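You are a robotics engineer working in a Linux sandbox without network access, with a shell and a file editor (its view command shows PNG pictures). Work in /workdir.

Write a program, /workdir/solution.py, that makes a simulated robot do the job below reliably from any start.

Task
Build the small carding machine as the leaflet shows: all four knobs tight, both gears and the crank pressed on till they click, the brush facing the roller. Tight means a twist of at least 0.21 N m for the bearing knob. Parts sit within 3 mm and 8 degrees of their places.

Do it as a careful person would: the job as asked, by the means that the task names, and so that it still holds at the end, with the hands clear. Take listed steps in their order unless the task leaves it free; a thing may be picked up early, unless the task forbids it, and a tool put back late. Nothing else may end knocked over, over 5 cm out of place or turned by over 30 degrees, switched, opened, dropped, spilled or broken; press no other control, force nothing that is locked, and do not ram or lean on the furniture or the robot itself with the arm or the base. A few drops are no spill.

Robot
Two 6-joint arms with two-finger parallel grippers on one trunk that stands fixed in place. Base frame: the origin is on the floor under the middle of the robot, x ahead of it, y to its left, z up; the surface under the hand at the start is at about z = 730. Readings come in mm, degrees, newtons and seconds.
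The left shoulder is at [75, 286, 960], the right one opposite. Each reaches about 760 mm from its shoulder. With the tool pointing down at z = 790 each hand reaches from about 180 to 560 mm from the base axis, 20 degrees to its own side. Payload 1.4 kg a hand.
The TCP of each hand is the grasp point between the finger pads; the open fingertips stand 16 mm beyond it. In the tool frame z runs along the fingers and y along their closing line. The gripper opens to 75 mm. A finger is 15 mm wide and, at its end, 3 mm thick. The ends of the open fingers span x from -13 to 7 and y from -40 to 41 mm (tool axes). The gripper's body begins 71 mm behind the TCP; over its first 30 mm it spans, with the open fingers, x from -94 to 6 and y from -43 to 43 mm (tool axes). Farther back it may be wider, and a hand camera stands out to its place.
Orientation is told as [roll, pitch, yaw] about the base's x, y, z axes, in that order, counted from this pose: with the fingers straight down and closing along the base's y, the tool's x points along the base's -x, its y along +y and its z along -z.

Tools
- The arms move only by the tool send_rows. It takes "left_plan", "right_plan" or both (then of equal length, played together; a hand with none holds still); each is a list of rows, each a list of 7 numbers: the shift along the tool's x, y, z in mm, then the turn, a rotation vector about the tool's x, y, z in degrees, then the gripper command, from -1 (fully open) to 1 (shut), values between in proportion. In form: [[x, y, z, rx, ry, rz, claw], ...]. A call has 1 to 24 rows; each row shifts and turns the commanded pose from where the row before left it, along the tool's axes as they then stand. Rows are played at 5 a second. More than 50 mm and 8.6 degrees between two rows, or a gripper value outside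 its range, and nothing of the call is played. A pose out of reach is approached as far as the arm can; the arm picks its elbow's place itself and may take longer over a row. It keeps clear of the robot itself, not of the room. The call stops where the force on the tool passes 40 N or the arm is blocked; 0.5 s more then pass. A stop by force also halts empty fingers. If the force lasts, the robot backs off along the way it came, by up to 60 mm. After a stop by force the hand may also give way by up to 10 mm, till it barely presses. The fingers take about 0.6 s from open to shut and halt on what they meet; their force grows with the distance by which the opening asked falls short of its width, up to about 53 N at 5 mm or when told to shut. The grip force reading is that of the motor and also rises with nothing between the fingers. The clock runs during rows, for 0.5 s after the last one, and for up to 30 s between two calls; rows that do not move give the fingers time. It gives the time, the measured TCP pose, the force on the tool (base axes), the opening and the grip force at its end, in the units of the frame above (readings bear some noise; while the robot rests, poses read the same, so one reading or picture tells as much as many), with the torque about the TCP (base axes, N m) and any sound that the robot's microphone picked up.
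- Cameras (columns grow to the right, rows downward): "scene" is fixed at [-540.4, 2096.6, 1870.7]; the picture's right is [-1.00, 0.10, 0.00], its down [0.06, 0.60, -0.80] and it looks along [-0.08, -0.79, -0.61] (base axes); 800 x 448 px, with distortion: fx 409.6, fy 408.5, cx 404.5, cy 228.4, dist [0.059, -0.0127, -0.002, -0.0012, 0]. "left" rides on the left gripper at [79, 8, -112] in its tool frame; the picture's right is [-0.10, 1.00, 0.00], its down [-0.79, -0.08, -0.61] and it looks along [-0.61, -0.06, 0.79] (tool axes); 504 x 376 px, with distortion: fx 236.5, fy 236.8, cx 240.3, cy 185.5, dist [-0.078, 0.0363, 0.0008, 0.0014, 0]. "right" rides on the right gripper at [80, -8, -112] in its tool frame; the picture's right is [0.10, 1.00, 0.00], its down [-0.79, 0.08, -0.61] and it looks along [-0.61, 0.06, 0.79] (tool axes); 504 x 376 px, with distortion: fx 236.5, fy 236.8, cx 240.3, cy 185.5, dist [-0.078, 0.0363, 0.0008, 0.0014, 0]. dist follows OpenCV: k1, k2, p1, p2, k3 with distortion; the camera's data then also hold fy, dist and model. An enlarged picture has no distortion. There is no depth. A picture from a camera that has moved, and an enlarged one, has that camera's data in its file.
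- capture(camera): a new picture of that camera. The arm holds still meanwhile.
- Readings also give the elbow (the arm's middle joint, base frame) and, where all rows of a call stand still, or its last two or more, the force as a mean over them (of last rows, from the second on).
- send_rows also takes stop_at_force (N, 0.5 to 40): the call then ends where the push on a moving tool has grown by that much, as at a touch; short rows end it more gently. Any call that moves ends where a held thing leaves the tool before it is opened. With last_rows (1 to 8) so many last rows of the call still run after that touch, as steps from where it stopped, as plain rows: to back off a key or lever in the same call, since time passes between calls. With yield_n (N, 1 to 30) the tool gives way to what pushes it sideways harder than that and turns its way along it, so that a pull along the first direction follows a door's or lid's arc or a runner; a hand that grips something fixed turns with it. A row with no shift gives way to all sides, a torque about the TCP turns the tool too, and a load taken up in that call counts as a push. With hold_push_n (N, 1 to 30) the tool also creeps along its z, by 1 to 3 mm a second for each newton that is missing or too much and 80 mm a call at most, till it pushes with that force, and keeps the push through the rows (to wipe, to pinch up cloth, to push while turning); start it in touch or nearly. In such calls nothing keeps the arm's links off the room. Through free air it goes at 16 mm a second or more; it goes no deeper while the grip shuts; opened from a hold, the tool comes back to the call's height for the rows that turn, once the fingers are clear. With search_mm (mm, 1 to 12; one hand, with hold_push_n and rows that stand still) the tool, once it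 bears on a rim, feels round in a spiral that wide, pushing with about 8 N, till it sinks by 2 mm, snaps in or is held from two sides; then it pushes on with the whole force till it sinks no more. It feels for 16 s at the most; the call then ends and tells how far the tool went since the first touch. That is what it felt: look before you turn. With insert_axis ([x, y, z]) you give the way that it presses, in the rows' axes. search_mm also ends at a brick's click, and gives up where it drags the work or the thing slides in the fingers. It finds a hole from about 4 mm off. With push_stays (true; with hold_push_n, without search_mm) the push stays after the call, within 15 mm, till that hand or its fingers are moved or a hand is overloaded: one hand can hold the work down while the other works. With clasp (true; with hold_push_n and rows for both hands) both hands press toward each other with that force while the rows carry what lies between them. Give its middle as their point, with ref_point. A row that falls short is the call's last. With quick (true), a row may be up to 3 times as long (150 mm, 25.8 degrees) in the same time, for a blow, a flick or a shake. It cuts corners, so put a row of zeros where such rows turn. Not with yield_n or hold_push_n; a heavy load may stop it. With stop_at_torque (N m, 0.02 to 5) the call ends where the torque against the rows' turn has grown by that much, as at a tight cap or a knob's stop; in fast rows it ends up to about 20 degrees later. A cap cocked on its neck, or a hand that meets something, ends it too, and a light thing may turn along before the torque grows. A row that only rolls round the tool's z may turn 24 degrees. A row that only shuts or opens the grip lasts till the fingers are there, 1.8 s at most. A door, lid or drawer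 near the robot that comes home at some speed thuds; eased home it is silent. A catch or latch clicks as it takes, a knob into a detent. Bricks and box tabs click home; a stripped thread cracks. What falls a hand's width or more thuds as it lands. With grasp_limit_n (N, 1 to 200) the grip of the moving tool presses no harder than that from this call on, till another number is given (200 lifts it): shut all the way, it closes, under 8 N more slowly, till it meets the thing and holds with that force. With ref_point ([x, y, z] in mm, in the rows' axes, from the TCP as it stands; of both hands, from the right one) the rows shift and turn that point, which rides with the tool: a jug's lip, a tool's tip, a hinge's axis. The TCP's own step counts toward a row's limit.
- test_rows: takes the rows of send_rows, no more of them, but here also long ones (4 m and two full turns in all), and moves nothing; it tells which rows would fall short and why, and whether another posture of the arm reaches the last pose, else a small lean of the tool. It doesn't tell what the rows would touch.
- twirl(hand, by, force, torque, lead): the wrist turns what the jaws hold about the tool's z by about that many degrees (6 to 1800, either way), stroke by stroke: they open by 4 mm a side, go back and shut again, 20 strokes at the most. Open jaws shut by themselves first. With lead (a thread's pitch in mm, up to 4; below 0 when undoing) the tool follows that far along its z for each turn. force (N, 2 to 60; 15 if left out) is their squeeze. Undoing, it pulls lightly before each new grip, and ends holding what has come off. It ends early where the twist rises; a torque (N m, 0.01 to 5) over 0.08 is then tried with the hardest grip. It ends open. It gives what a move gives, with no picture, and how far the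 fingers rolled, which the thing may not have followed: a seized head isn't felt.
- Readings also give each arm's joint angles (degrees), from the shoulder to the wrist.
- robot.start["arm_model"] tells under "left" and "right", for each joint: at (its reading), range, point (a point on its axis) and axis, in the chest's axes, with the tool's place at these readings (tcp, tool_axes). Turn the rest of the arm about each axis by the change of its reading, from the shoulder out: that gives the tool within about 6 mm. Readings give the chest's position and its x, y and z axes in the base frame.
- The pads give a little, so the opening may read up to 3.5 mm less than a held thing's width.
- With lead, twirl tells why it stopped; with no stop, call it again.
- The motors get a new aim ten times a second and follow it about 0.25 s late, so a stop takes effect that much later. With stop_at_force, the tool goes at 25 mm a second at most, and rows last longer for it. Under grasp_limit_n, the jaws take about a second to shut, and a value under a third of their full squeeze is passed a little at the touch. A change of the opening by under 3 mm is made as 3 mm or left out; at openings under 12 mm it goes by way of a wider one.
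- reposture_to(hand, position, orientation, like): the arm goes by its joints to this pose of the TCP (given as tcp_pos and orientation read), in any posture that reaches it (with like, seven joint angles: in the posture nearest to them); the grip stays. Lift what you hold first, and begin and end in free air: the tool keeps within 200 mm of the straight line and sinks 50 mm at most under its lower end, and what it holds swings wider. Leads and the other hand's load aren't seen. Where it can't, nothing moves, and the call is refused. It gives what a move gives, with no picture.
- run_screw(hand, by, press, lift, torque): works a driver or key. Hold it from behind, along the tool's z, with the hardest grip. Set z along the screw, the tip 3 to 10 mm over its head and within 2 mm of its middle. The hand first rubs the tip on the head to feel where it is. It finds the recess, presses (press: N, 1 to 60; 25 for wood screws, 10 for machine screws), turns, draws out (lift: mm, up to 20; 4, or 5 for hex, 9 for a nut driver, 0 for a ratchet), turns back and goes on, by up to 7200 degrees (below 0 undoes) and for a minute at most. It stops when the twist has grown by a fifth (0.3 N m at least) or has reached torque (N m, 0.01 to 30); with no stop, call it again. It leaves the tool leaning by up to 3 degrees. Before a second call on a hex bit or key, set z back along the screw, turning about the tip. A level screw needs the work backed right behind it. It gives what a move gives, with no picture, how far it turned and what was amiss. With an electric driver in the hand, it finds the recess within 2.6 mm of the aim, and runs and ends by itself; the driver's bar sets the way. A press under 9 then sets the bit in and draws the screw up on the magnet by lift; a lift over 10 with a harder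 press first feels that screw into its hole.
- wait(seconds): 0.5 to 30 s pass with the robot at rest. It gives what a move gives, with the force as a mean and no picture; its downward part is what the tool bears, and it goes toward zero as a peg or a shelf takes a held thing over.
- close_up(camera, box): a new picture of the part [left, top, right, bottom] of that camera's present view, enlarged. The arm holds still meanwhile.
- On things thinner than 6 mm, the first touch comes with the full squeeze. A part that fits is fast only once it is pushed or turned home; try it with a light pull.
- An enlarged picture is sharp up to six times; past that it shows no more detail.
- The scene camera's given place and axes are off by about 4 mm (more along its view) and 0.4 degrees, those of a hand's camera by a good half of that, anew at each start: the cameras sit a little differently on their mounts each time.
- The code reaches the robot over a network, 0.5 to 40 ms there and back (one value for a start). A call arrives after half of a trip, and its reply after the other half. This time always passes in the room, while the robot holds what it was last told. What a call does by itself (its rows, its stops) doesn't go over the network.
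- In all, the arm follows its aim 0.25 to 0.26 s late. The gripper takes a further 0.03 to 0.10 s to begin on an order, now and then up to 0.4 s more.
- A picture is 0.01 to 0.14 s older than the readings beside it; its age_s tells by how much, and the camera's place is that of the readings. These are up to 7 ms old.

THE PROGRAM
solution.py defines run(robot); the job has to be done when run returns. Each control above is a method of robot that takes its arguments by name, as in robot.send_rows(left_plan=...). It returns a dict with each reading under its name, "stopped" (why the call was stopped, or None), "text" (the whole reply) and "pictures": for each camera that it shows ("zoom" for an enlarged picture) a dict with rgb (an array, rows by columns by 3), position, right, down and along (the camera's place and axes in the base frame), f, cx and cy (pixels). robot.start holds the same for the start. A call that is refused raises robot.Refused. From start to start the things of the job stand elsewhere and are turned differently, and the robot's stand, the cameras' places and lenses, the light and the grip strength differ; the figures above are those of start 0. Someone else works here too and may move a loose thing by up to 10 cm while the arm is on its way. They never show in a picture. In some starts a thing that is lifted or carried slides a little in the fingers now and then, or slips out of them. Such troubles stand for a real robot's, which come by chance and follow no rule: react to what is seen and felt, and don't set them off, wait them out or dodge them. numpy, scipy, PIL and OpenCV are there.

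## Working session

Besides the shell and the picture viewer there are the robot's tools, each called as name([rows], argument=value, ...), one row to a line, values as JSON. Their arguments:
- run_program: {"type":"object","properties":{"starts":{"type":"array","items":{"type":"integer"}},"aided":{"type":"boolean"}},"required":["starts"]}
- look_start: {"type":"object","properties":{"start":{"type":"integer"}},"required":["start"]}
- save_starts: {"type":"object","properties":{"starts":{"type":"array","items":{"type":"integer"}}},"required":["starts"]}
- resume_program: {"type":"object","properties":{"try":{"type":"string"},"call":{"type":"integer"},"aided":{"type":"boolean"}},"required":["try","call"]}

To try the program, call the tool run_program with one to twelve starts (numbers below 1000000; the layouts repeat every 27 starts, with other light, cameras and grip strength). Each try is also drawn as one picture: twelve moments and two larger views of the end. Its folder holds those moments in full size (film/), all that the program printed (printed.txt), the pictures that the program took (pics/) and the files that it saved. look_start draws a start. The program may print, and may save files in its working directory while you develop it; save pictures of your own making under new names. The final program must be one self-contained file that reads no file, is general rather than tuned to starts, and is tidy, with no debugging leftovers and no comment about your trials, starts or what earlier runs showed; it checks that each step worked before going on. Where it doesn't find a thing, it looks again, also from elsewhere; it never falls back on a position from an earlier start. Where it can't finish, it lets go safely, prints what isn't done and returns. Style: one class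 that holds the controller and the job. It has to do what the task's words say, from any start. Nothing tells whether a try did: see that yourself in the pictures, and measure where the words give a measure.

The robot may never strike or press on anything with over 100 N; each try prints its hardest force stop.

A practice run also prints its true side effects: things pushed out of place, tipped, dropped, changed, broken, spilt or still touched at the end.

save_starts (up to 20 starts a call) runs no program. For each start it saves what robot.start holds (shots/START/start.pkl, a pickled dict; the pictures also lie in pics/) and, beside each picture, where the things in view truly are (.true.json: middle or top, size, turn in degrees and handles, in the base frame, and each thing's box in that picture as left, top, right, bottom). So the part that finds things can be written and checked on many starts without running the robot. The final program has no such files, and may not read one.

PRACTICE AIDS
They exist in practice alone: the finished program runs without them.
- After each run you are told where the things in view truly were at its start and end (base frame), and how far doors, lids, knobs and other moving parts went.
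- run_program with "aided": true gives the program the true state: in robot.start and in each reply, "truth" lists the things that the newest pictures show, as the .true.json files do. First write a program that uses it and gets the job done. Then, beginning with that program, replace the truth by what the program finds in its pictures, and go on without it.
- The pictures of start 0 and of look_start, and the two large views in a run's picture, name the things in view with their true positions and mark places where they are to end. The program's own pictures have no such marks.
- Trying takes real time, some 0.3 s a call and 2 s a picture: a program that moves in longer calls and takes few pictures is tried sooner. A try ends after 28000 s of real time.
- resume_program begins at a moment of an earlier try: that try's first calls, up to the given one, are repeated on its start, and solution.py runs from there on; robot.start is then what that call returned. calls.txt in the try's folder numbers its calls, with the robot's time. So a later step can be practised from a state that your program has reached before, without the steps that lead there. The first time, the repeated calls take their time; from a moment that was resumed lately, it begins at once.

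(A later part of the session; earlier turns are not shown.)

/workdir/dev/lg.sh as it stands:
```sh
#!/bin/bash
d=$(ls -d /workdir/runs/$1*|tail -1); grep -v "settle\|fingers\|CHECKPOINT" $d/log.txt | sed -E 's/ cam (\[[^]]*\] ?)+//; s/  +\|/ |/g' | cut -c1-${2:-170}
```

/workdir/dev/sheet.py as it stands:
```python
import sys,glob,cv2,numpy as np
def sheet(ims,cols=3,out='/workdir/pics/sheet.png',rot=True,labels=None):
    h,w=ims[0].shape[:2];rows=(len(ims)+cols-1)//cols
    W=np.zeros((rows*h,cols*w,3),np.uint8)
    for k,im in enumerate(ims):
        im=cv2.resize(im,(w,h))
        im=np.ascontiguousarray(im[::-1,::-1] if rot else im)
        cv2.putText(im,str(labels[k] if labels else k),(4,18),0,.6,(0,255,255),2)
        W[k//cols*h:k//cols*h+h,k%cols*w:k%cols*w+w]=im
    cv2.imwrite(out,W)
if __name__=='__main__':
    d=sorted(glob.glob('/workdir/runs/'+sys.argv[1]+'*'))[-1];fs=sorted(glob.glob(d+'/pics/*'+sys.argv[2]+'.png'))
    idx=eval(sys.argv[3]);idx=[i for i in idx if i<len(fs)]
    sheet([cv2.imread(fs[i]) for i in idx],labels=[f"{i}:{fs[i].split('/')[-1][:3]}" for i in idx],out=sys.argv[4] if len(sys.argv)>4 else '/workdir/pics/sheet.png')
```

```bash
cd /workdir && dev/lg.sh 048_start0 210 | grep -v "find [a-z]* True" | awk '$1>=40' | head -120
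```

```text
  41    91  look#18 l| frame 0.91/320 
  43    94  look#19 l| frame 0.00/0 
  45    98  look#20 l| frame 0.95/90 
  47   100  look#21 r| frame 0.93/306 
  49   102  look#22 r| frame 0.95/288 
  51   107  look#23 r| frame 0.00/0 
  53   110  look#24 r| frame 0.00/0 
  53   110 > mount feed chute
  53   110  real 118 {'close_up': 11, 'send_rows': 26}
  53   110  > relocate brush
  53   110   > inspect brush
  55   121    look#25 l| frame 0.00/0 | brush 0.72/186 [-0.1 0.0 0.1 -0.1 -0.1 0.2]
  57   124    look#26 l| frame 0.00/0 | brush 0.76/165 [-0.0 0.0 -0.0 0.0 0.0 0.1]
  57   124   > grasp brush
  63   136    look#27 l| frame 0.91/18 | brush 0.77/131 [-0.4 -0.7 0.6 1.4 -0.3 -0.2]
  66   138    look#28 l| frame 0.73/24 | brush 0.57/104 [-0.6 -0.1 0.2 0.1 -0.0 -0.1]
  71   142    look#29 l| frame 0.75/30 | brush 0.61/70 [1.0 0.5 -0.9 0.6 -0.3 0.5]
  71   142   > put_down brush
  75   150    look#30 l| frame 0.00/0 | brush 0.66/75 [-0.1 -0.2 -0.5 -0.6 0.5 -0.5]
  77   152    > release brush bench
  79   155  > drag
  79   155   stud [-40.0 108.0 0.0] way [-98.9 -26.2 -0.1] left at [-51.3 108.0 92.1] z [0.9 0.0 -0.3] y [0.0 1.0 0.0]
  84   163   look#31 l| bench 0.81/14 [0.1 -0.0 0.1 0.0 0.0 -0.0] | frame 0.93/277 
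  86   164   look#32 l| bench 0.84/19 [0.0 -0.0 -0.0 0.0 0.0 -0.0] | frame 0.92/280 
  89   171   drawn; left [-5.7 0.9 -0.3 0.1 0.4 0.6] effort [1.5 0.3 0.8 2.6 -2.4 0.4] F [11.6 -0.8 0.2]
  90   172   drawn; left [-3.7 1.7 0.1 0.1 0.3 0.7] effort [1.7 0.4 1.2 3.5 -2.3 0.4] F [12.7 -0.8 -0.6]
  93   176  > find_frame
  95   179   look#33 r| bench 0.94/104 [0.1 -0.1 0.2 -0.0 0.0 0.0] | frame 0.21/373 
  97   182   look#34 l| bench 0.84/157 [-0.0 0.0 0.0 -0.0 0.0 0.0] | frame 0.46/508 
  97   182   frame at [-55.5 3.3 -0.2 0.1 -0.2 21.6]
  97   182  > drag
  97   182   stud [-40.0 108.0 0.0] way [-8.0 -3.9 -0.0] right at [-51.1 112.0 90.1] z [0.9 -0.3 -0.2] y [0.3 0.9 0.0]
 102   194   look#35 r| bench 0.90/56 [-0.3 -0.3 -0.4 0.0 -0.0 -0.0] | frame 0.91/253 
 104   195   look#36 r| bench 0.90/56 [-0.1 -0.0 -0.0 -0.0 0.0 -0.0] | frame 0.91/273 
 108   199   drawn; left [-2.0 -2.6 0.3 0.2 -0.2 -0.7] effort [0.6 0.5 1.2 3.0 1.7 -0.6] F [7.2 3.9 0.8]
 111   202  > find_frame
 114   207   look#37 r| bench 0.88/169 [0.1 0.2 -0.1 0.0 -0.0 0.0] | frame 0.94/407 
 116   210   look#38 l| bench 0.92/277 [0.0 -0.1 0.1 0.0 0.0 -0.0] | frame 0.86/512 
 116   210   frame at [-57.7 2.6 -0.2 0.0 -0.3 22.5]
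 116   210  > inspect chute
 118   215   look#39 l| frame 0.00/0 | chute 0.98/486 [-0.1 -0.0 0.0 -0.0 0.1 -0.0]
 120   218   look#40 l| frame 0.00/0 | chute 0.95/410 [0.0 -0.0 -0.0 0.1 -0.1 -0.0]
 120   218  offset short [-47.0 -47.0] entry 9 aside [235.6 224.6]
 120   218  plan chute 4.3 left at[24.0 -29.1 26.3] z[0.0 0.3 -0.9]
 120   218  > grasp chute
 125   228   look#41 l| frame 0.92/40 | chute 0.95/223 [-0.6 0.0 1.0 -0.3 1.0 -0.1]
 128   230   look#42 l| frame 1.00/21 | chute 0.93/194 [0.3 -0.2 -0.2 0.0 -0.5 0.2]
 132   233   look#43 l| frame 0.95/28 | chute 0.99/146 [0.1 0.0 0.0 -0.2 0.1 0.1]
 132   233  plan chute 1.0 left at[23.9 -28.6 25.3] z[0.0 0.3 -0.9]
 132   233  > engage chute feed chute
 134   236   STOP left row 5 (left hand): the held thing left the tool; the commanded pose i F [1.6 0.8 -1.0] [0.4 -0.2 -1.1]  q [1.3 6.1 109.7 63.5 69.9 -91.8]
 134   236   TROUBLE the left arm was stopped on its way
 134   236  > recover
 137   244   > find_frame
 139   247    look#44 r| frame 0.95/407 | chute 0.00/0 [0.0 0.0 0.0 0.0 0.0 0.0]
 141   250    look#45 l| frame 0.84/508 | chute 0.00/0 [0.0 0.0 0.0 0.0 0.0 0.0]
 141   250    frame at [-57.7 2.6 -0.2 0.0 -0.3 22.5]
 141   250  real 210 {'close_up': 20, 'send_rows': 83}
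 141   250  > inspect chute
 143   254   mistrust left
 143   254   look#46 l| frame 0.00/0 | chute 0.42/395 [0.0 0.0 0.0 0.0 0.0 0.0]
 145   258   mistrust left
 145   258   look#47 l| frame 0.00/0 | chute 0.23/397 [0.0 0.0 0.0 0.0 0.0 0.0]
 145   258  offset short [-46.7 -46.5] entry 9 aside [275.9 267.0]
 145   258  plan chute 5.2 left at[24.0 -29.1 26.3] z[0.0 0.3 -0.9]
 145   258  > grasp chute
 150   267   look#48 l| frame 0.00/0 | chute 0.90/214 [1.1 -1.7 0.6 0.2 -1.9 -0.0]
 152   268   look#49 l| frame 0.00/0 | chute 0.92/188 [-0.4 -0.1 -0.5 -0.3 1.0 0.3]
 156   271   look#50 l| frame 0.00/0 | chute 0.88/135 [-0.2 0.2 0.0 -0.4 0.0 0.1]
 156   271  plan chute 0.8 left at[24.0 -29.1 26.8] z[0.0 0.3 -0.9]
 156   271  > engage chute feed chute
 163   285   look#51 lr| frame 0.88/436 | chute 0.95/238 [-0.1 -0.1 0.7 0.4 0.2 -0.2]
 170   287   look#52 rlllr| frame 0.87/1031 | chute 0.90/977 [-0.0 0.0 -0.2 -0.1 -0.3 0.1]
 176   292   look#53 lr| frame 0.90/515 | chute 0.96/221 [0.2 -0.1 -0.1 0.1 0.3 -0.1]
 176   292   offset short [1.1 1.3] entry 9 aside [0.4 0.4]
 177   293  > release chute frame
 179   295  > review chute feed chute
 181   295   look#54 lr| frame 0.75/634 | chute 0.96/221 [0.0 0.0 0.0 0.0 0.0 0.0]
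 181   295  offset short [0.3 0.1] entry 9 aside [0.5 0.5]
 181   295 > mount far block
 181   295  real 249 {'close_up': 26, 'send_rows': 107}
 181   295  offset short [-66.6 -66.1] entry 47 aside [445.3 280.4]
 181   295  offset short [-67.5 -68.2] entry 47 aside [553.4 357.6]
 181   295  > inspect block
 184   299   look#55 l| frame 0.00/0 | block 0.86/252 [-0.0 0.0 0.1 -0.0 -0.0 0.0]
 186   302   look#56 l| frame 0.00/0 | block 0.96/229 [-0.0 0.0 -0.0 -0.5 0.1 0.0]
 186   302  offset short [-66.2 -65.6] entry 47 aside [445.4 280.2]
 186   302  plan block 18.3 left at[-0.0 -64.6 11.5] z[0.0 0.6 -0.8]
 186   302  > grasp block
 191   312   look#57 l| frame 0.00/0 | block 0.87/192 [-2.0 0.0 0.6 -0.9 0.2 0.1]
 194   314   look#58 l| frame 0.00/0 | block 0.83/178 [-0.0 0.2 0.2 -0.3 -0.1 0.1]
 198   317   look#59 l| frame 0.00/0 | block 0.94/114 [-0.5 0.4 0.0 0.2 0.2 -0.5]
 198   317  plan block 7.9 left at[0.2 -64.3 11.8] z[-0.0 0.6 -0.8]
 198   317  > engage block far block
 204   326   look#60 lr| frame 0.82/502 | block 0.91/211 [0.2 -0.1 0.1 -0.2 0.2 0.3]
 212   328   look#61 rrlllr| frame 0.84/1063 | block 0.90/595 [-0.3 0.1 -0.1 -0.3 -0.0 0.3]
 223   337   look#62 lr| frame 0.84/457 | block 0.93/213 [0.5 -0.2 0.2 0.1 0.2 0.1]
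 223   337   offset short [35.3 36.3] entry 47 aside [1.4 0.6]
 224   341  > release block frame
 226   343  > review block far block
 228   343   look#63 lr| frame 0.70/568 | block 0.93/213 [0.0 0.0 0.0 0.0 0.0 0.0]
 228   343  offset short [0.7 0.3] entry 47 aside [0.6 0.9]
 228   343 > mount near block
 228   343  real 289 {'close_up': 32, 'send_rows': 128}
 228   343  > inspect block
 231   348   look#64 l| frame 0.00/0 | block 0.52/170 [-0.1 -0.1 0.0 -0.2 0.0 0.0]
 233   351   look#65 l| frame 0.00/0 | block 0.46/213 [0.0 -0.0 0.0 -0.2 -0.0 -0.0]
 233   351  offset short [-66.1 -66.3] entry 47 aside [599.4 456.6]
 233   351  plan block 25.5 left at[10.0 70.8 0.0] z[-0.9 -0.5 0.0] right at[0.0 -10.8 3.9] z[0.0 0.9 -0.3] left at[0.0 60.8 10.0] z[0.0 -0.5 -0.9]
 233   351  > grasp block
 237   358   look#66 l| frame 0.00/0 | block 0.91/151 [-1.3 -0.1 1.5 1.3 0.5 -0.5]
 240   360   look#67 l| frame 0.00/0 | block 0.93/141 [-0.0 0.3 0.2 0.3 -0.2 0.2]
 244   363   look#68 l| frame 0.00/0 | block 0.98/77 [-1.0 -0.4 0.9 -0.0 -0.0 0.6]
 244   363  plan block 20.8 left at[10.8 71.6 0.1] z[-0.9 -0.5 0.0] right at[3.9 -10.8 0.0] z[-0.3 0.9 0.0] left at[0.0 60.8 10.0] z[0.0 -0.5 -0.9]
 244   363  > hand_over block
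 247   374   > grasp block
 253   382    look#69 lr| frame 0.75/40 | block 0.94/76 [3.3 0.3 4.9 -0.1 4.2 -0.2]
 260   387    look#70 lr| frame 0.72/26 | block 0.95/54 [-0.0 0.1 -0.7 -0.1 -0.2 0.0]
 265   391    look#71 r| frame 0.91/3 | block 0.94/9 [0.1 -0.0 0.1 -0.2 -0.0 -0.2]
 265   391  plan block 11.8 right at[4.2 -11.0 0.1] z[-0.3 0.9 -0.0] left at[0.0 60.8 10.0] z[0.0 -0.5 -0.9]
```

```bash
cd /workdir && grep -v CHECKP runs/048_start0/log.txt | sed -E 's/ cam (\[[^]]*\] ?)+//; s/  +\|/ |/g' | awk '/mount large roller/{p=1} p' | cut -c1-230 | head -150 | grep -v "settle\|real " | head -110
```

```text
 315   446 > mount large roller
 315   446  offset short [-16.7 -17.3] entry 6 aside [318.6 289.2]
 315   446  plan large roller 10.5 left at[0.0 17.5 40.0] z[0.0 -0.6 -0.8]
 315   446  > grasp large roller
 316   448   fingers left 69 -> 68.9
 321   454   look#79 l| frame 0.76/107 | large roller 0.65/79 [-1.1 0.9 0.0 0.0 -1.0 1.4]
 325   457   look#80 l| frame 0.79/69 | large roller 0.59/85 [1.2 -0.5 -0.5 0.0 -0.1 0.3]
 327   460   fingers left 0 -> 60.5
 328   461   fingers left 69 -> 69.6
 329   462   TROUBLE the grip on the large roller missed
 329   462  > recover
 332   470   > find_frame
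 334   473    look#81 r| frame 0.92/294 | large roller 0.65/61 [-0.1 1.1 0.4 -0.1 0.1 -0.1]
 336   476    look#82 l| frame 0.82/373 | large roller 0.82/26 [-0.2 -0.5 -0.3 0.0 0.2 -0.3]
 336   476    frame at [-57.8 2.6 -0.1 -0.0 -0.2 22.5]
 336   476  > inspect large roller
 338   481   look#83 l| frame 0.00/0 | large roller 0.65/165 [-0.2 0.1 0.0 -0.2 0.1 -0.2]
 340   484   look#84 l| frame 0.00/0 | large roller 0.67/186 [-0.1 -0.0 0.1 0.1 0.2 -0.1]
 340   484   find large roller True 0.73 [616.5 227.5 797.7] up [-0.0 0.3 0.9]
 340   484  offset short [-17.4 -18.2] entry 6 aside [319.1 291.0]
 340   484  plan large roller 10.4 left at[0.0 2.7 43.5] z[0.0 -0.3 -0.9]
 340   484  > grasp large roller
 341   487   fingers left 69 -> 69.6
 345   494   look#85 l| frame 0.81/100 | large roller 0.57/79 [-0.6 -0.9 -0.1 -0.9 -1.9 2.4]
 352   500   look#86 l| frame 0.75/69 | large roller 0.61/81 [0.2 0.2 0.3 -0.1 0.1 -0.2]
 354   502   fingers left 0 -> 61.2
 355   503   fingers left 69 -> 69.3
 356   504   TROUBLE the grip on the large roller missed
 356   504  > recover
 359   512   > find_frame
 361   515    look#87 r| frame 0.92/292 | large roller 0.65/57 [-0.2 1.8 0.9 -0.9 0.2 -0.4]
 363   518    look#88 l| frame 0.81/374 | large roller 0.50/24 [-0.1 -0.1 -0.1 -0.2 0.0 -0.1]
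 363   518    frame at [-57.8 2.5 -0.1 -0.0 -0.2 22.6]
 363   518  > inspect large roller
 365   524   look#89 l| frame 0.00/0 | large roller 0.54/171 [-0.1 0.0 -0.1 1.4 0.3 -0.4]
 367   527   look#90 l| frame 0.00/0 | large roller 0.59/172 [-0.2 -0.3 0.0 3.0 0.4 -0.4]
 367   527   find large roller True 0.69 [615.3 227.6 797.5] up [-0.0 0.8 0.7]
 367   527  offset short [-18.4 -19.3] entry 6 aside [318.9 291.0]
 367   527  plan large roller 10.4 left at[0.0 -25.9 35.1] z[0.0 0.3 -0.9]
 367   527  > grasp large roller
 368   530   fingers left 69 -> 69.3
 373   538   look#91 l| frame 0.81/132 | large roller 0.59/96 [-0.7 -1.2 -0.2 -0.8 -2.7 1.8]
 378   542   look#92 l| frame 0.74/84 | large roller 0.54/92 [-0.3 -1.0 -0.0 0.1 0.3 -0.2]
 381   545   fingers left 0 -> 57.4
 382   546   fingers left 69 -> 69.3
 383   547   TROUBLE the grip on the large roller missed
 383   547  > recover
 386   554   > find_frame
 388   558    look#93 r| frame 0.91/296 | large roller 0.28/61 [-0.0 0.0 0.0 -0.0 -0.0 -0.0]
 390   561    look#94 l| frame 0.81/379 | large roller 0.20/26 [-0.0 -0.0 -0.0 0.0 -0.0 -0.0]
 390   561    frame at [-57.9 2.6 -0.1 -0.0 -0.2 22.6]
 390   561  > inspect large roller
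 392   567   look#95 l| frame 0.00/0 | large roller 0.13/173 [0.0 -0.0 -0.0 0.0 0.0 -0.0]
 394   570   look#96 l| frame 0.00/0 | large roller 0.33/158 [0.0 -0.0 -0.0 -0.0 0.0 0.0]
 394   570   find large roller True 0.79 [613.4 230.4 800.4] up [-0.1 0.9 0.4]
 394   570  offset short [-17.8 -12.0] entry 6 aside [319.0 298.4]
 394   570  plan large roller 6.4 left at[0.0 -16.3 40.8] z[0.0 0.5 -0.9]
 394   570  > grasp large roller
 395   574   fingers left 67 -> 66.5
 398   579   look#97 l| frame 0.80/94 | large roller 0.83/78 [0.1 0.8 0.6 0.1 -0.3 0.1]
 402   582   look#98 l| frame 0.82/46 | large roller 0.56/54 [-0.0 0.4 0.4 0.1 -0.3 -0.0]
 407   587   fingers left 0 -> 54.9
 409   588   look#99 l| frame 0.73/60 | large roller 0.68/47 [0.2 -1.9 -2.0 2.6 0.1 0.3]
 409   588  plan large roller 1.2 left at[-0.2 -17.1 41.1] z[0.0 0.5 -0.9]
 409   588  > engage large roller large roller
 415   600   look#100 lr| frame 0.82/262 | large roller 0.61/115 [0.0 1.7 1.5 -2.3 1.0 0.3]
 428   607   look#101 rrlllr| frame 0.87/461 | large roller 0.74/516 [-0.4 0.3 -0.2 -0.0 4.1 -0.1]
 438   621   stir 1.5 [0.7 -1.5 1.9 -0.2 -0.5 -0.0] -> [0.5 0.1 2.5 -0.0 -0.1 0.3]
 440   626   stir 3 [0.9 -0.1 1.5 -0.1 -0.2 0.4] -> [0.5 0.2 2.1 -0.3 0.1 0.1]
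 443   627   look#102 lr| frame 0.82/241 | large roller 0.64/116 [0.2 0.1 0.6 -0.0 1.2 0.1]
 443   627   offset short [4.9 4.7] entry 6 aside [0.9 0.8]
 453   632   look#103 rrlllr| frame 0.84/464 | large roller 0.77/528 [-0.4 -0.1 -0.2 -0.0 5.0 -0.1]
 463   646   stir 1.5 [2.3 -1.2 1.3 -0.4 -0.5 -0.3] -> [0.9 -1.0 1.8 -0.3 0.2 0.0]
 465   651   stir 3 [1.8 -1.5 1.1 -0.5 -0.2 0.0] -> [2.2 -1.0 1.5 -0.5 0.1 0.0]
 468   652   look#104 lr| frame 0.83/253 | large roller 0.65/111 [0.5 -0.2 0.4 0.2 1.6 0.2]
 468   652   offset short [5.2 5.1] entry 6 aside [1.4 1.5]
 476   655   look#105 rrlllr| frame 0.81/488 | large roller 0.79/505 [-0.6 0.0 -0.2 -0.2 5.3 0.0]
 486   669   stir 1.5 [0.7 0.3 9.1 -0.3 -0.1 -0.0] -> [0.1 0.2 8.1 0.1 0.1 0.3]
 488   675   stir 3 [0.5 0.9 7.6 0.1 0.1 0.4] -> [0.4 2.4 7.8 0.3 0.0 0.5]
 491   676   look#106 lr| frame 0.86/263 | large roller 0.71/114 [0.3 -0.1 0.0 0.0 1.5 0.1]
 491   676   offset short [11.8 12.0] entry 6 aside [1.6 2.1]
 504   682   look#107 rrlllr| frame 0.88/490 | large roller 0.79/539 [-0.2 0.0 -0.0 -0.1 5.8 -0.1]
 513   692   STOP left row 3 (left hand): the force on the tool passed its limit at 40 N (th F [1.8 1.0 3.4] [0.3 -0.5 0.4]  q [23.7 49.3 92.7 -32.0 49.7 -11.8]
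 514   692   TROUBLE a move of the left arm was refused: row 1 steps farther than a row can; nothing moved
 514   692  > recover
 517   701   > find_frame
 519   704    look#108 r| frame 0.94/289 | large roller 0.00/0 [0.0 0.0 0.0 -0.0 0.0 -0.0]
 521   706    look#109 r| frame 0.93/293 | large roller 0.00/0 [0.0 -0.0 0.0 -0.0 -0.0 0.0]
 521   706    frame at [-57.8 2.5 -0.0 -0.0 -0.3 22.6]
 521   706  offset short [124.0 121.6] entry 6 aside [450.7 531.5]
 522   706  look#110 l| frame 0.64/114 | large roller 0.76/55 [0.6 -0.2 -0.3 0.1 0.5 0.0]
 522   706  plan large roller 1.4 left at[-0.3 45.8 5.6] z[0.0 -1.0 -0.2]
 522   706  > engage large roller large roller
 527   718   look#111 lr| frame 0.80/251 | large roller 0.66/108 [-0.3 0.1 0.0 -0.1 1.2 0.1]
 540   724   look#112 rrlllr| frame 0.84/465 | large roller 0.78/504 [-0.3 0.1 -0.0 -0.0 7.1 -0.2]
 550   738   stir 1.5 [0.5 -1.0 1.1 -0.2 -0.2 -0.2] -> [0.3 -0.9 2.1 -0.2 0.4 -0.1]
 552   744   stir 3 [0.7 -1.8 0.9 -0.2 0.2 -0.2] -> [0.1 -1.8 2.3 -0.2 0.1 -0.3]
 555   745   look#113 lr| frame 0.84/236 | large roller 0.64/97 [0.5 0.0 0.5 0.1 1.2 -0.2]
 555   745   offset short [5.0 4.5] entry 6 aside [1.3 1.7]
 564   748   look#114 rrlllr| frame 0.82/498 | large roller 0.78/536 [-0.6 -0.2 -0.2 0.0 4.3 0.3]
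 574   763   stir 1.5 [2.0 -0.4 14.4 0.0 -0.3 0.2] -> [2.8 -0.6 14.9 0.2 -0.1 0.4]
 576   768   stir 3 [2.9 -0.6 13.9 0.2 -0.1 0.5] -> [3.0 -0.3 14.2 0.4 -0.3 0.5]
 579   769   look#115 lr| frame 0.83/243 | large roller 0.73/115 [0.1 0.1 0.1 -0.1 -0.0 -0.1]
 579   769   offset short [19.9 20.5] entry 6 aside [3.6 2.8]
 593   776   look#116 rrlllr| frame 0.87/468 | large roller 0.79/549 [-0.1 0.0 -0.0 -0.0 0.1 -0.1]
 603   790   stir 1.5 [0.4 -1.0 15.1 -0.5 -0.1 0.0] -> [0.7 -1.1 14.6 -0.1 0.3 -0.1]
 605   796   stir 3 [0.9 -1.3 14.0 -0.1 0.3 -0.0] -> [1.3 -0.7 14.4 0.1 -0.1 0.2]
 608   797   look#117 lr| frame 0.76/268 | large roller 0.64/113 [-2.7 0.2 -1.0 -0.2 -3.3 0.1]
 608   797   offset short [20.8 21.2] entry 6 aside [2.3 1.8]
 622   804   look#118 rrlllr| frame 0.86/498 | large roller 0.80/439 [2.9 -0.4 1.0 0.3 8.6 0.2]
```

```bash
cd /workdir && cat dev/see.py; python3 dev/see.py 048_start0 64 65 66 78 81 87
```

```text
import sys,glob,cv2,numpy as np
from sheet import sheet
d=sorted(glob.glob('/workdir/runs/'+sys.argv[1]+'*'))[-1];ims=[];lab=[]
for a in sys.argv[2:]:
    n,*k=a.split(':');im=cv2.imread(f'{d}/o/{int(n):03d}.jpg');c=im.shape[1]//504
    for j in ([int(x) for x in k] or range(c)): ims.append(im[:,504*j:504*j+504]);lab.append(f'{n}:{j}')
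sheet(ims,min(len(ims),4 if len(ims)>6 or len(ims)==4 else 3),rot=False,labels=lab)
```

View /workdir/pics/sheet.png

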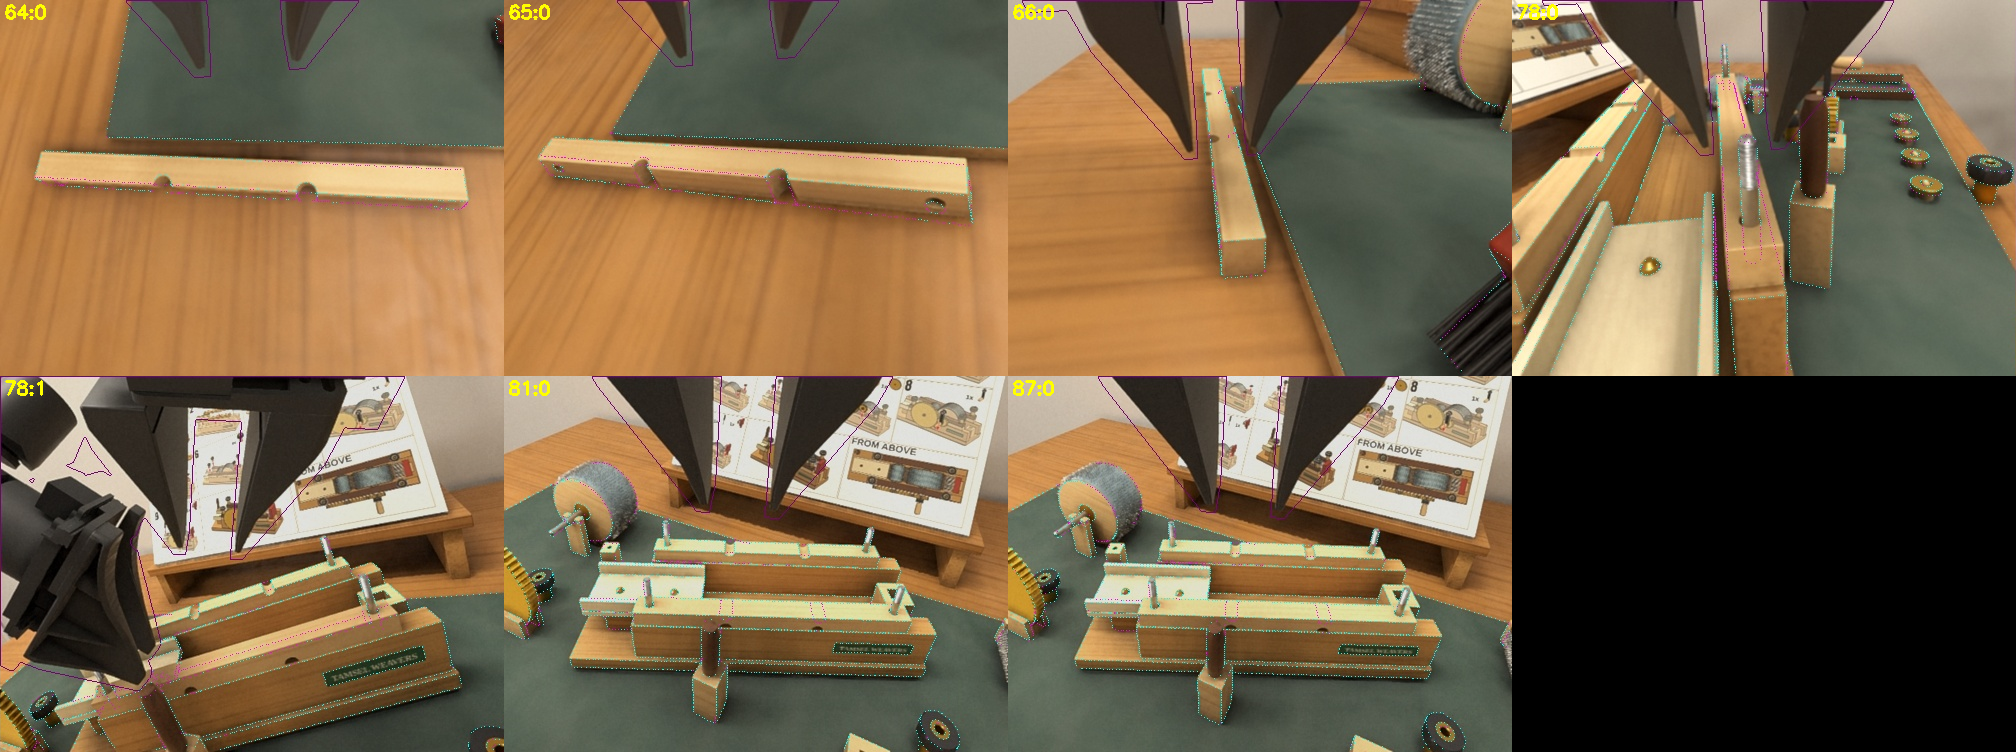

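```bash
cd /workdir && dev/lg.sh 048_start3 200 | awk '/mount crank/{p=1} p' | grep -v "real \|offset" | head -90
```

```text
 993  1430 > mount crank
 993  1430  plan crank 14.5 right at[-1.0 -6.1 37.1] z[0.0 0.8 -0.6] left at[-10.0 0.0 -8.4] z[0.8 0.0 0.6]
 993  1430  > grasp crank
1000  1441   look#177 r| frame 0.92/44 | crank 0.66/82 [0.0 -0.1 0.2 -0.7 0.5 0.9]
1003  1443   look#178 r| frame 0.97/22 | crank 0.65/65 [0.1 -0.6 0.6 0.0 -0.1 -0.4]
1007  1447   look#179 r| frame 0.93/69 | crank 0.83/36 [1.5 -0.1 0.6 0.1 2.0 0.2]
1007  1447  plan crank 11.8 right at[-1.0 -6.2 35.9] z[0.0 0.7 -0.7] left at[-8.4 0.0 -7.1] z[0.8 0.0 0.6]
1007  1447  > hand_over crank
1007  1447   TROUBLE no place to pass the crank on
1007  1447  > recover
1011  1458   > find_frame
1013  1461    look#180 l| frame 0.89/257 | crank 0.00/0 [0.0 -0.0 -0.0 0.0 -0.0 -0.0]
1015  1464    look#181 l| frame 0.86/186 | crank 0.00/0 [0.0 -0.0 -0.0 -0.0 -0.0 0.0]
1015  1464    frame at [-0.4 0.1 0.2 0.0 -0.1 -0.1]
1016  1464  look#182 r| frame 0.88/79 | crank 0.81/31 [-0.9 -0.1 0.3 0.0 -0.5 0.3]
1016  1464  plan crank 12.7 right at[-1.1 -6.1 36.7] z[0.0 0.7 -0.7] left at[-12.2 0.0 -4.4] z[0.9 0.0 0.3]
1016  1464  > hand_over crank
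1018  1480   > grasp crank
1024  1487    look#183 lr| frame 0.87/166 | crank 0.65/89 [-0.2 0.0 0.2 -0.1 0.2 0.1]
1027  1489    look#184 lr| frame 0.84/119 | crank 0.66/60 [-0.7 0.5 0.3 -0.3 0.3 -0.6]
1032  1494    look#185 l| frame 0.83/61 | crank 0.82/42 [1.3 0.1 -1.7 0.4 2.6 -0.7]
1032  1494  plan crank 3.0 left at[-10.6 0.2 -4.1] z[1.0 -0.0 0.3]
1032  1494  > engage crank crank
1039  1512   look#186 lr| frame 0.84/357 | crank 0.65/169 [-1.1 -0.1 2.0 -0.2 -1.5 -0.6]
1049  1518   look#187 llr| frame 0.88/373 | crank 0.71/222 [-0.0 -0.0 -0.7 -0.3 -1.0 0.2]
1059  1532   stir 1.5 [0.0 -0.5 3.2 0.2 -0.6 -0.1] -> [-0.2 -0.9 2.7 -0.1 -0.3 0.1]
1061  1537   stir 3 [0.4 -0.6 2.2 0.2 -0.3 -0.0] -> [-0.2 -1.0 2.0 -0.2 -0.6 0.2]
1064  1538   look#188 lr| frame 0.87/340 | crank 0.69/112 [-0.1 -0.2 0.4 0.1 2.4 -0.7]
1075  1546   look#189 llr| frame 0.85/361 | crank 0.70/245 [0.3 0.0 -0.7 0.8 0.4 -0.5]
1082  1558   stir 1.5 [1.0 0.2 -1.6 0.2 -0.3 0.1] -> [0.5 0.2 -1.5 0.2 -0.2 0.6]
1084  1564   stir 3 [1.1 0.6 -2.0 0.6 -0.1 0.4] -> [0.6 1.5 -1.4 0.1 -0.2 0.2]
1087  1565   look#190 lr| frame 0.86/322 | crank 0.57/80 [0.8 -0.5 -0.5 0.0 6.3 -1.4]
1092  1568   look#191 llr| frame 0.79/331 | crank 0.56/168 [-0.8 -0.3 0.3 0.0 3.5 -2.1]
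1102  1583   stir 1.5 [-4.0 -3.1 1.8 1.5 0.4 -0.9] -> [-3.9 0.8 3.0 0.7 -0.2 0.0]
1104  1588   stir 3 [-2.2 -0.8 2.0 1.4 0.1 -0.5] -> [-3.2 1.2 3.4 0.8 -0.4 0.0]
1107  1590   look#192 lr| frame 0.83/299 | crank 0.64/78 [0.1 -0.3 -0.3 0.8 3.1 -1.2]
1108  1592   STOP left  F [-3.7 -1.5 9.8] [1.2 -0.7 -0.6] ["left hand out of reach, approached as far as the arm can: row 1 (row 1: the arm would meet the robot's body; short by 4.0 mm and 1.0 degrees
1109  1592   STOP left  F [-4.5 -2.3 9.2] [0.3 -0.5 1.1] ["left hand out of reach, approached as far as the arm can: row 1 (row 1: the arm would meet the robot's body; short by 8.0 mm and 1.0 degrees)
1109  1592   TROUBLE the left hand was stopped
1109  1592  > recover
1112  1604   > find_frame
1114  1606    look#193 r| frame 0.89/208 | crank 0.00/0 [0.0 0.0 -0.0 0.0 0.0 -0.0]
1116  1609    look#194 r| frame 0.85/190 | crank 0.00/0 [-0.0 -0.0 -0.0 0.0 0.0 0.0]
1116  1609    frame at [0.0 -0.4 0.1 -0.0 -0.1 -0.1]
1117  1609  look#195 l| frame 0.58/104 | crank 0.34/62 [0.0 -0.0 -0.0 -0.0 -0.0 0.0]
1117  1609  mistrust left
1117  1609  look#196 l| frame 0.58/104 | crank 0.87/71 [0.4 0.1 1.1 -0.6 7.9 -6.4]
1117  1609  plan crank 21.6 left at[-12.7 -1.4 0.2] z[1.0 0.0 -0.1] right at[2.4 0.0 41.4] z[-0.3 0.0 -0.9] left at[-10.3 0.0 -3.8] z[0.9 0.0 0.3]
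1117  1609  > hand_over crank
1119  1625   > grasp crank
1125  1631    look#197 lr| frame 0.81/93 | crank 0.75/81 [0.1 0.3 -0.4 0.1 -0.4 -0.4]
1129  1634    look#198 lr| frame 0.79/51 | crank 0.75/50 [0.2 0.2 0.1 -0.1 1.6 -0.0]
1134  1640    look#199 r| frame 0.95/18 | crank 0.47/9 [-5.4 -0.0 0.4 -0.0 -6.0 -0.1]
1134  1640    mistrust right
1134  1640    look#200 r| frame 0.95/17 | crank 0.41/8 [0.0 0.0 -0.0 -0.0 0.0 0.0]
1134  1640    mistrust right
1134  1640    look#201 r| frame 0.96/19 | crank 0.37/8 [0.0 0.0 -0.0 -0.0 0.0 0.0]
1134  1640    mistrust right
1134  1640  > recover
1138  1650   > find_frame
1140  1652    look#202 l| frame 0.89/244 | crank 0.00/0 [0.0 -0.0 0.0 -0.0 0.0 -0.0]
1142  1656    look#203 l| frame 0.87/207 | crank 0.00/0 [0.0 -0.0 0.0 0.0 0.0 -0.0]
1142  1656    frame at [-0.3 -0.2 0.0 0.0 -0.1 -0.1]
1142  1656   > put_down crank
1144  1668    look#204 r| frame 0.00/0 | crank 0.78/35 [0.9 0.9 9.4 -0.6 6.9 0.2]
1146  1670    > release crank bench
1148  1672  > inspect crank
1151  1676   mistrust right
1151  1676   look#205 r| frame 0.00/0 | crank 0.14/102 [0.0 0.0 0.0 0.0 0.0 0.0]
1153  1679   mistrust right
1153  1679   look#206 r| frame 0.00/0 | crank 0.14/128 [0.0 0.0 0.0 0.0 0.0 0.0]
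1153  1679   find crank True 0.76 [593.3 -420.7 746.7] up [0.5 -0.7 0.5]
1153  1679  plan crank 11.8 right at[9.0 0.0 32.0] z[-1.0 0.0 -0.0] left at[-8.4 0.0 -7.1] z[0.8 0.0 0.6]
1153  1679  > grasp crank
1158  1687   look#207 r| frame 0.00/0 | crank 0.66/74 [1.4 -0.3 0.1 -0.1 -0.4 -0.7]
1162  1690   look#208 r| frame 0.00/0 | crank 0.67/77 [0.2 -0.1 0.1 -0.1 -0.2 -0.1]
1166  1693   look#209 r| frame 0.00/0 | crank 0.80/37 [-0.7 0.9 4.7 0.1 -4.3 1.1]
1166  1693  plan crank 11.4 right at[10.1 0.3 32.4] z[-1.0 -0.0 -0.1] left at[-8.4 0.0 -10.0] z[0.6 0.0 0.8]
1166  1693  > hand_over crank
1169  1704   > grasp crank
1181  1715    look#210 lr| frame 0.81/119 | crank 0.86/54 [-0.2 -0.5 -0.3 -0.3 0.6 -0.8]
1190  1722    look#211 lr| frame 0.80/103 | crank 0.88/37 [0.1 -0.0 0.0 -0.3 -0.0 -0.2]
1200  1731    TROUBLE the grip on the crank missed
1200  1731  > recover
1202  1740   > find_frame
1204  1742    look#212 l| frame 0.89/240 | crank 0.00/0 [0.0 -0.0 0.0 -0.0 -0.0 -0.0]
1206  1746    look#213 l| frame 0.86/211 | crank 0.00/0 [-0.0 0.0 -0.0 0.0 0.0 0.0]
1206  1746    frame at [-0.2 -0.2 0.0 0.0 -0.2 -0.1]
1206  1746  > inspect crank
1208  1759   look#214 l| frame 0.00/0 | crank 0.56/65 [0.8 -0.2 -2.3 -0.3 1.8 -0.5]
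```

```bash
cd /workdir && grep -v CHECKP runs/048_start3/log.txt | sed -E 's/ cam (\[[^]]*\] ?)+//; s/  +\|/ |/g' | awk '$1>=1032 && $1<=1110' | cut -c1-200; python3 dev/see.py 048_start3 187:0 187:2 188 189:0 190 191:0
```

```text
1032  1494    look#185 l| frame 0.83/61 | crank 0.82/42 [1.3 0.1 -1.7 0.4 2.6 -0.7]
1032  1494  plan crank 3.0 left at[-10.6 0.2 -4.1] z[1.0 -0.0 0.3]
1032  1494  > engage crank crank
1039  1512   look#186 lr| frame 0.84/357 | crank 0.65/169 [-1.1 -0.1 2.0 -0.2 -1.5 -0.6]
1046  1518   settle left 7 miss [-0.2 -5.3 1.4]
1049  1518   look#187 llr| frame 0.88/373 | crank 0.71/222 [-0.0 -0.0 -0.7 -0.3 -1.0 0.2]
1057  1526   settle left 8 miss [2.0 -1.2 4.2]
1059  1532   stir 1.5 [0.0 -0.5 3.2 0.2 -0.6 -0.1] -> [-0.2 -0.9 2.7 -0.1 -0.3 0.1]
1061  1537   stir 3 [0.4 -0.6 2.2 0.2 -0.3 -0.0] -> [-0.2 -1.0 2.0 -0.2 -0.6 0.2]
1064  1538   look#188 lr| frame 0.87/340 | crank 0.69/112 [-0.1 -0.2 0.4 0.1 2.4 -0.7]
1064  1538   offset short [11.5] entry 13 aside [5.1]
1072  1546   settle left 7 miss [-0.2 -4.1 3.8]
1075  1546   look#189 llr| frame 0.85/361 | crank 0.70/245 [0.3 0.0 -0.7 0.8 0.4 -0.5]
1080  1552   settle left 5 miss [1.1 -0.6 -0.1]
1082  1558   stir 1.5 [1.0 0.2 -1.6 0.2 -0.3 0.1] -> [0.5 0.2 -1.5 0.2 -0.2 0.6]
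1084  1564   stir 3 [1.1 0.6 -2.0 0.6 -0.1 0.4] -> [0.6 1.5 -1.4 0.1 -0.2 0.2]
1087  1565   look#190 lr| frame 0.86/322 | crank 0.57/80 [0.8 -0.5 -0.5 0.0 6.3 -1.4]
1087  1565   offset short [11.6] entry 13 aside [2.3]
1089  1568   settle left 1 miss [2.2 0.2 -0.5]
1092  1568   look#191 llr| frame 0.79/331 | crank 0.56/168 [-0.8 -0.3 0.3 0.0 3.5 -2.1]
1100  1577   settle left 8 miss [-4.1 -0.9 2.5]
1102  1583   stir 1.5 [-4.0 -3.1 1.8 1.5 0.4 -0.9] -> [-3.9 0.8 3.0 0.7 -0.2 0.0]
1104  1588   stir 3 [-2.2 -0.8 2.0 1.4 0.1 -0.5] -> [-3.2 1.2 3.4 0.8 -0.4 0.0]
1107  1590   look#192 lr| frame 0.83/299 | crank 0.64/78 [0.1 -0.3 -0.3 0.8 3.1 -1.2]
1107  1590   offset short [13.5] entry 13 aside [3.4]
1108  1592   STOP left  F [-3.7 -1.5 9.8] [1.2 -0.7 -0.6] ["left hand out of reach, approached as far as the arm can: row 1 (row 1: the arm would meet the robot's body; short by 4.0 mm and 1.0 degrees
1109  1592   STOP left  F [-4.5 -2.3 9.2] [0.3 -0.5 1.1] ["left hand out of reach, approached as far as the arm can: row 1 (row 1: the arm would meet the robot's body; short by 8.0 mm and 1.0 degrees)
1109  1592   TROUBLE the left hand was stopped
1109  1592  > recover
```

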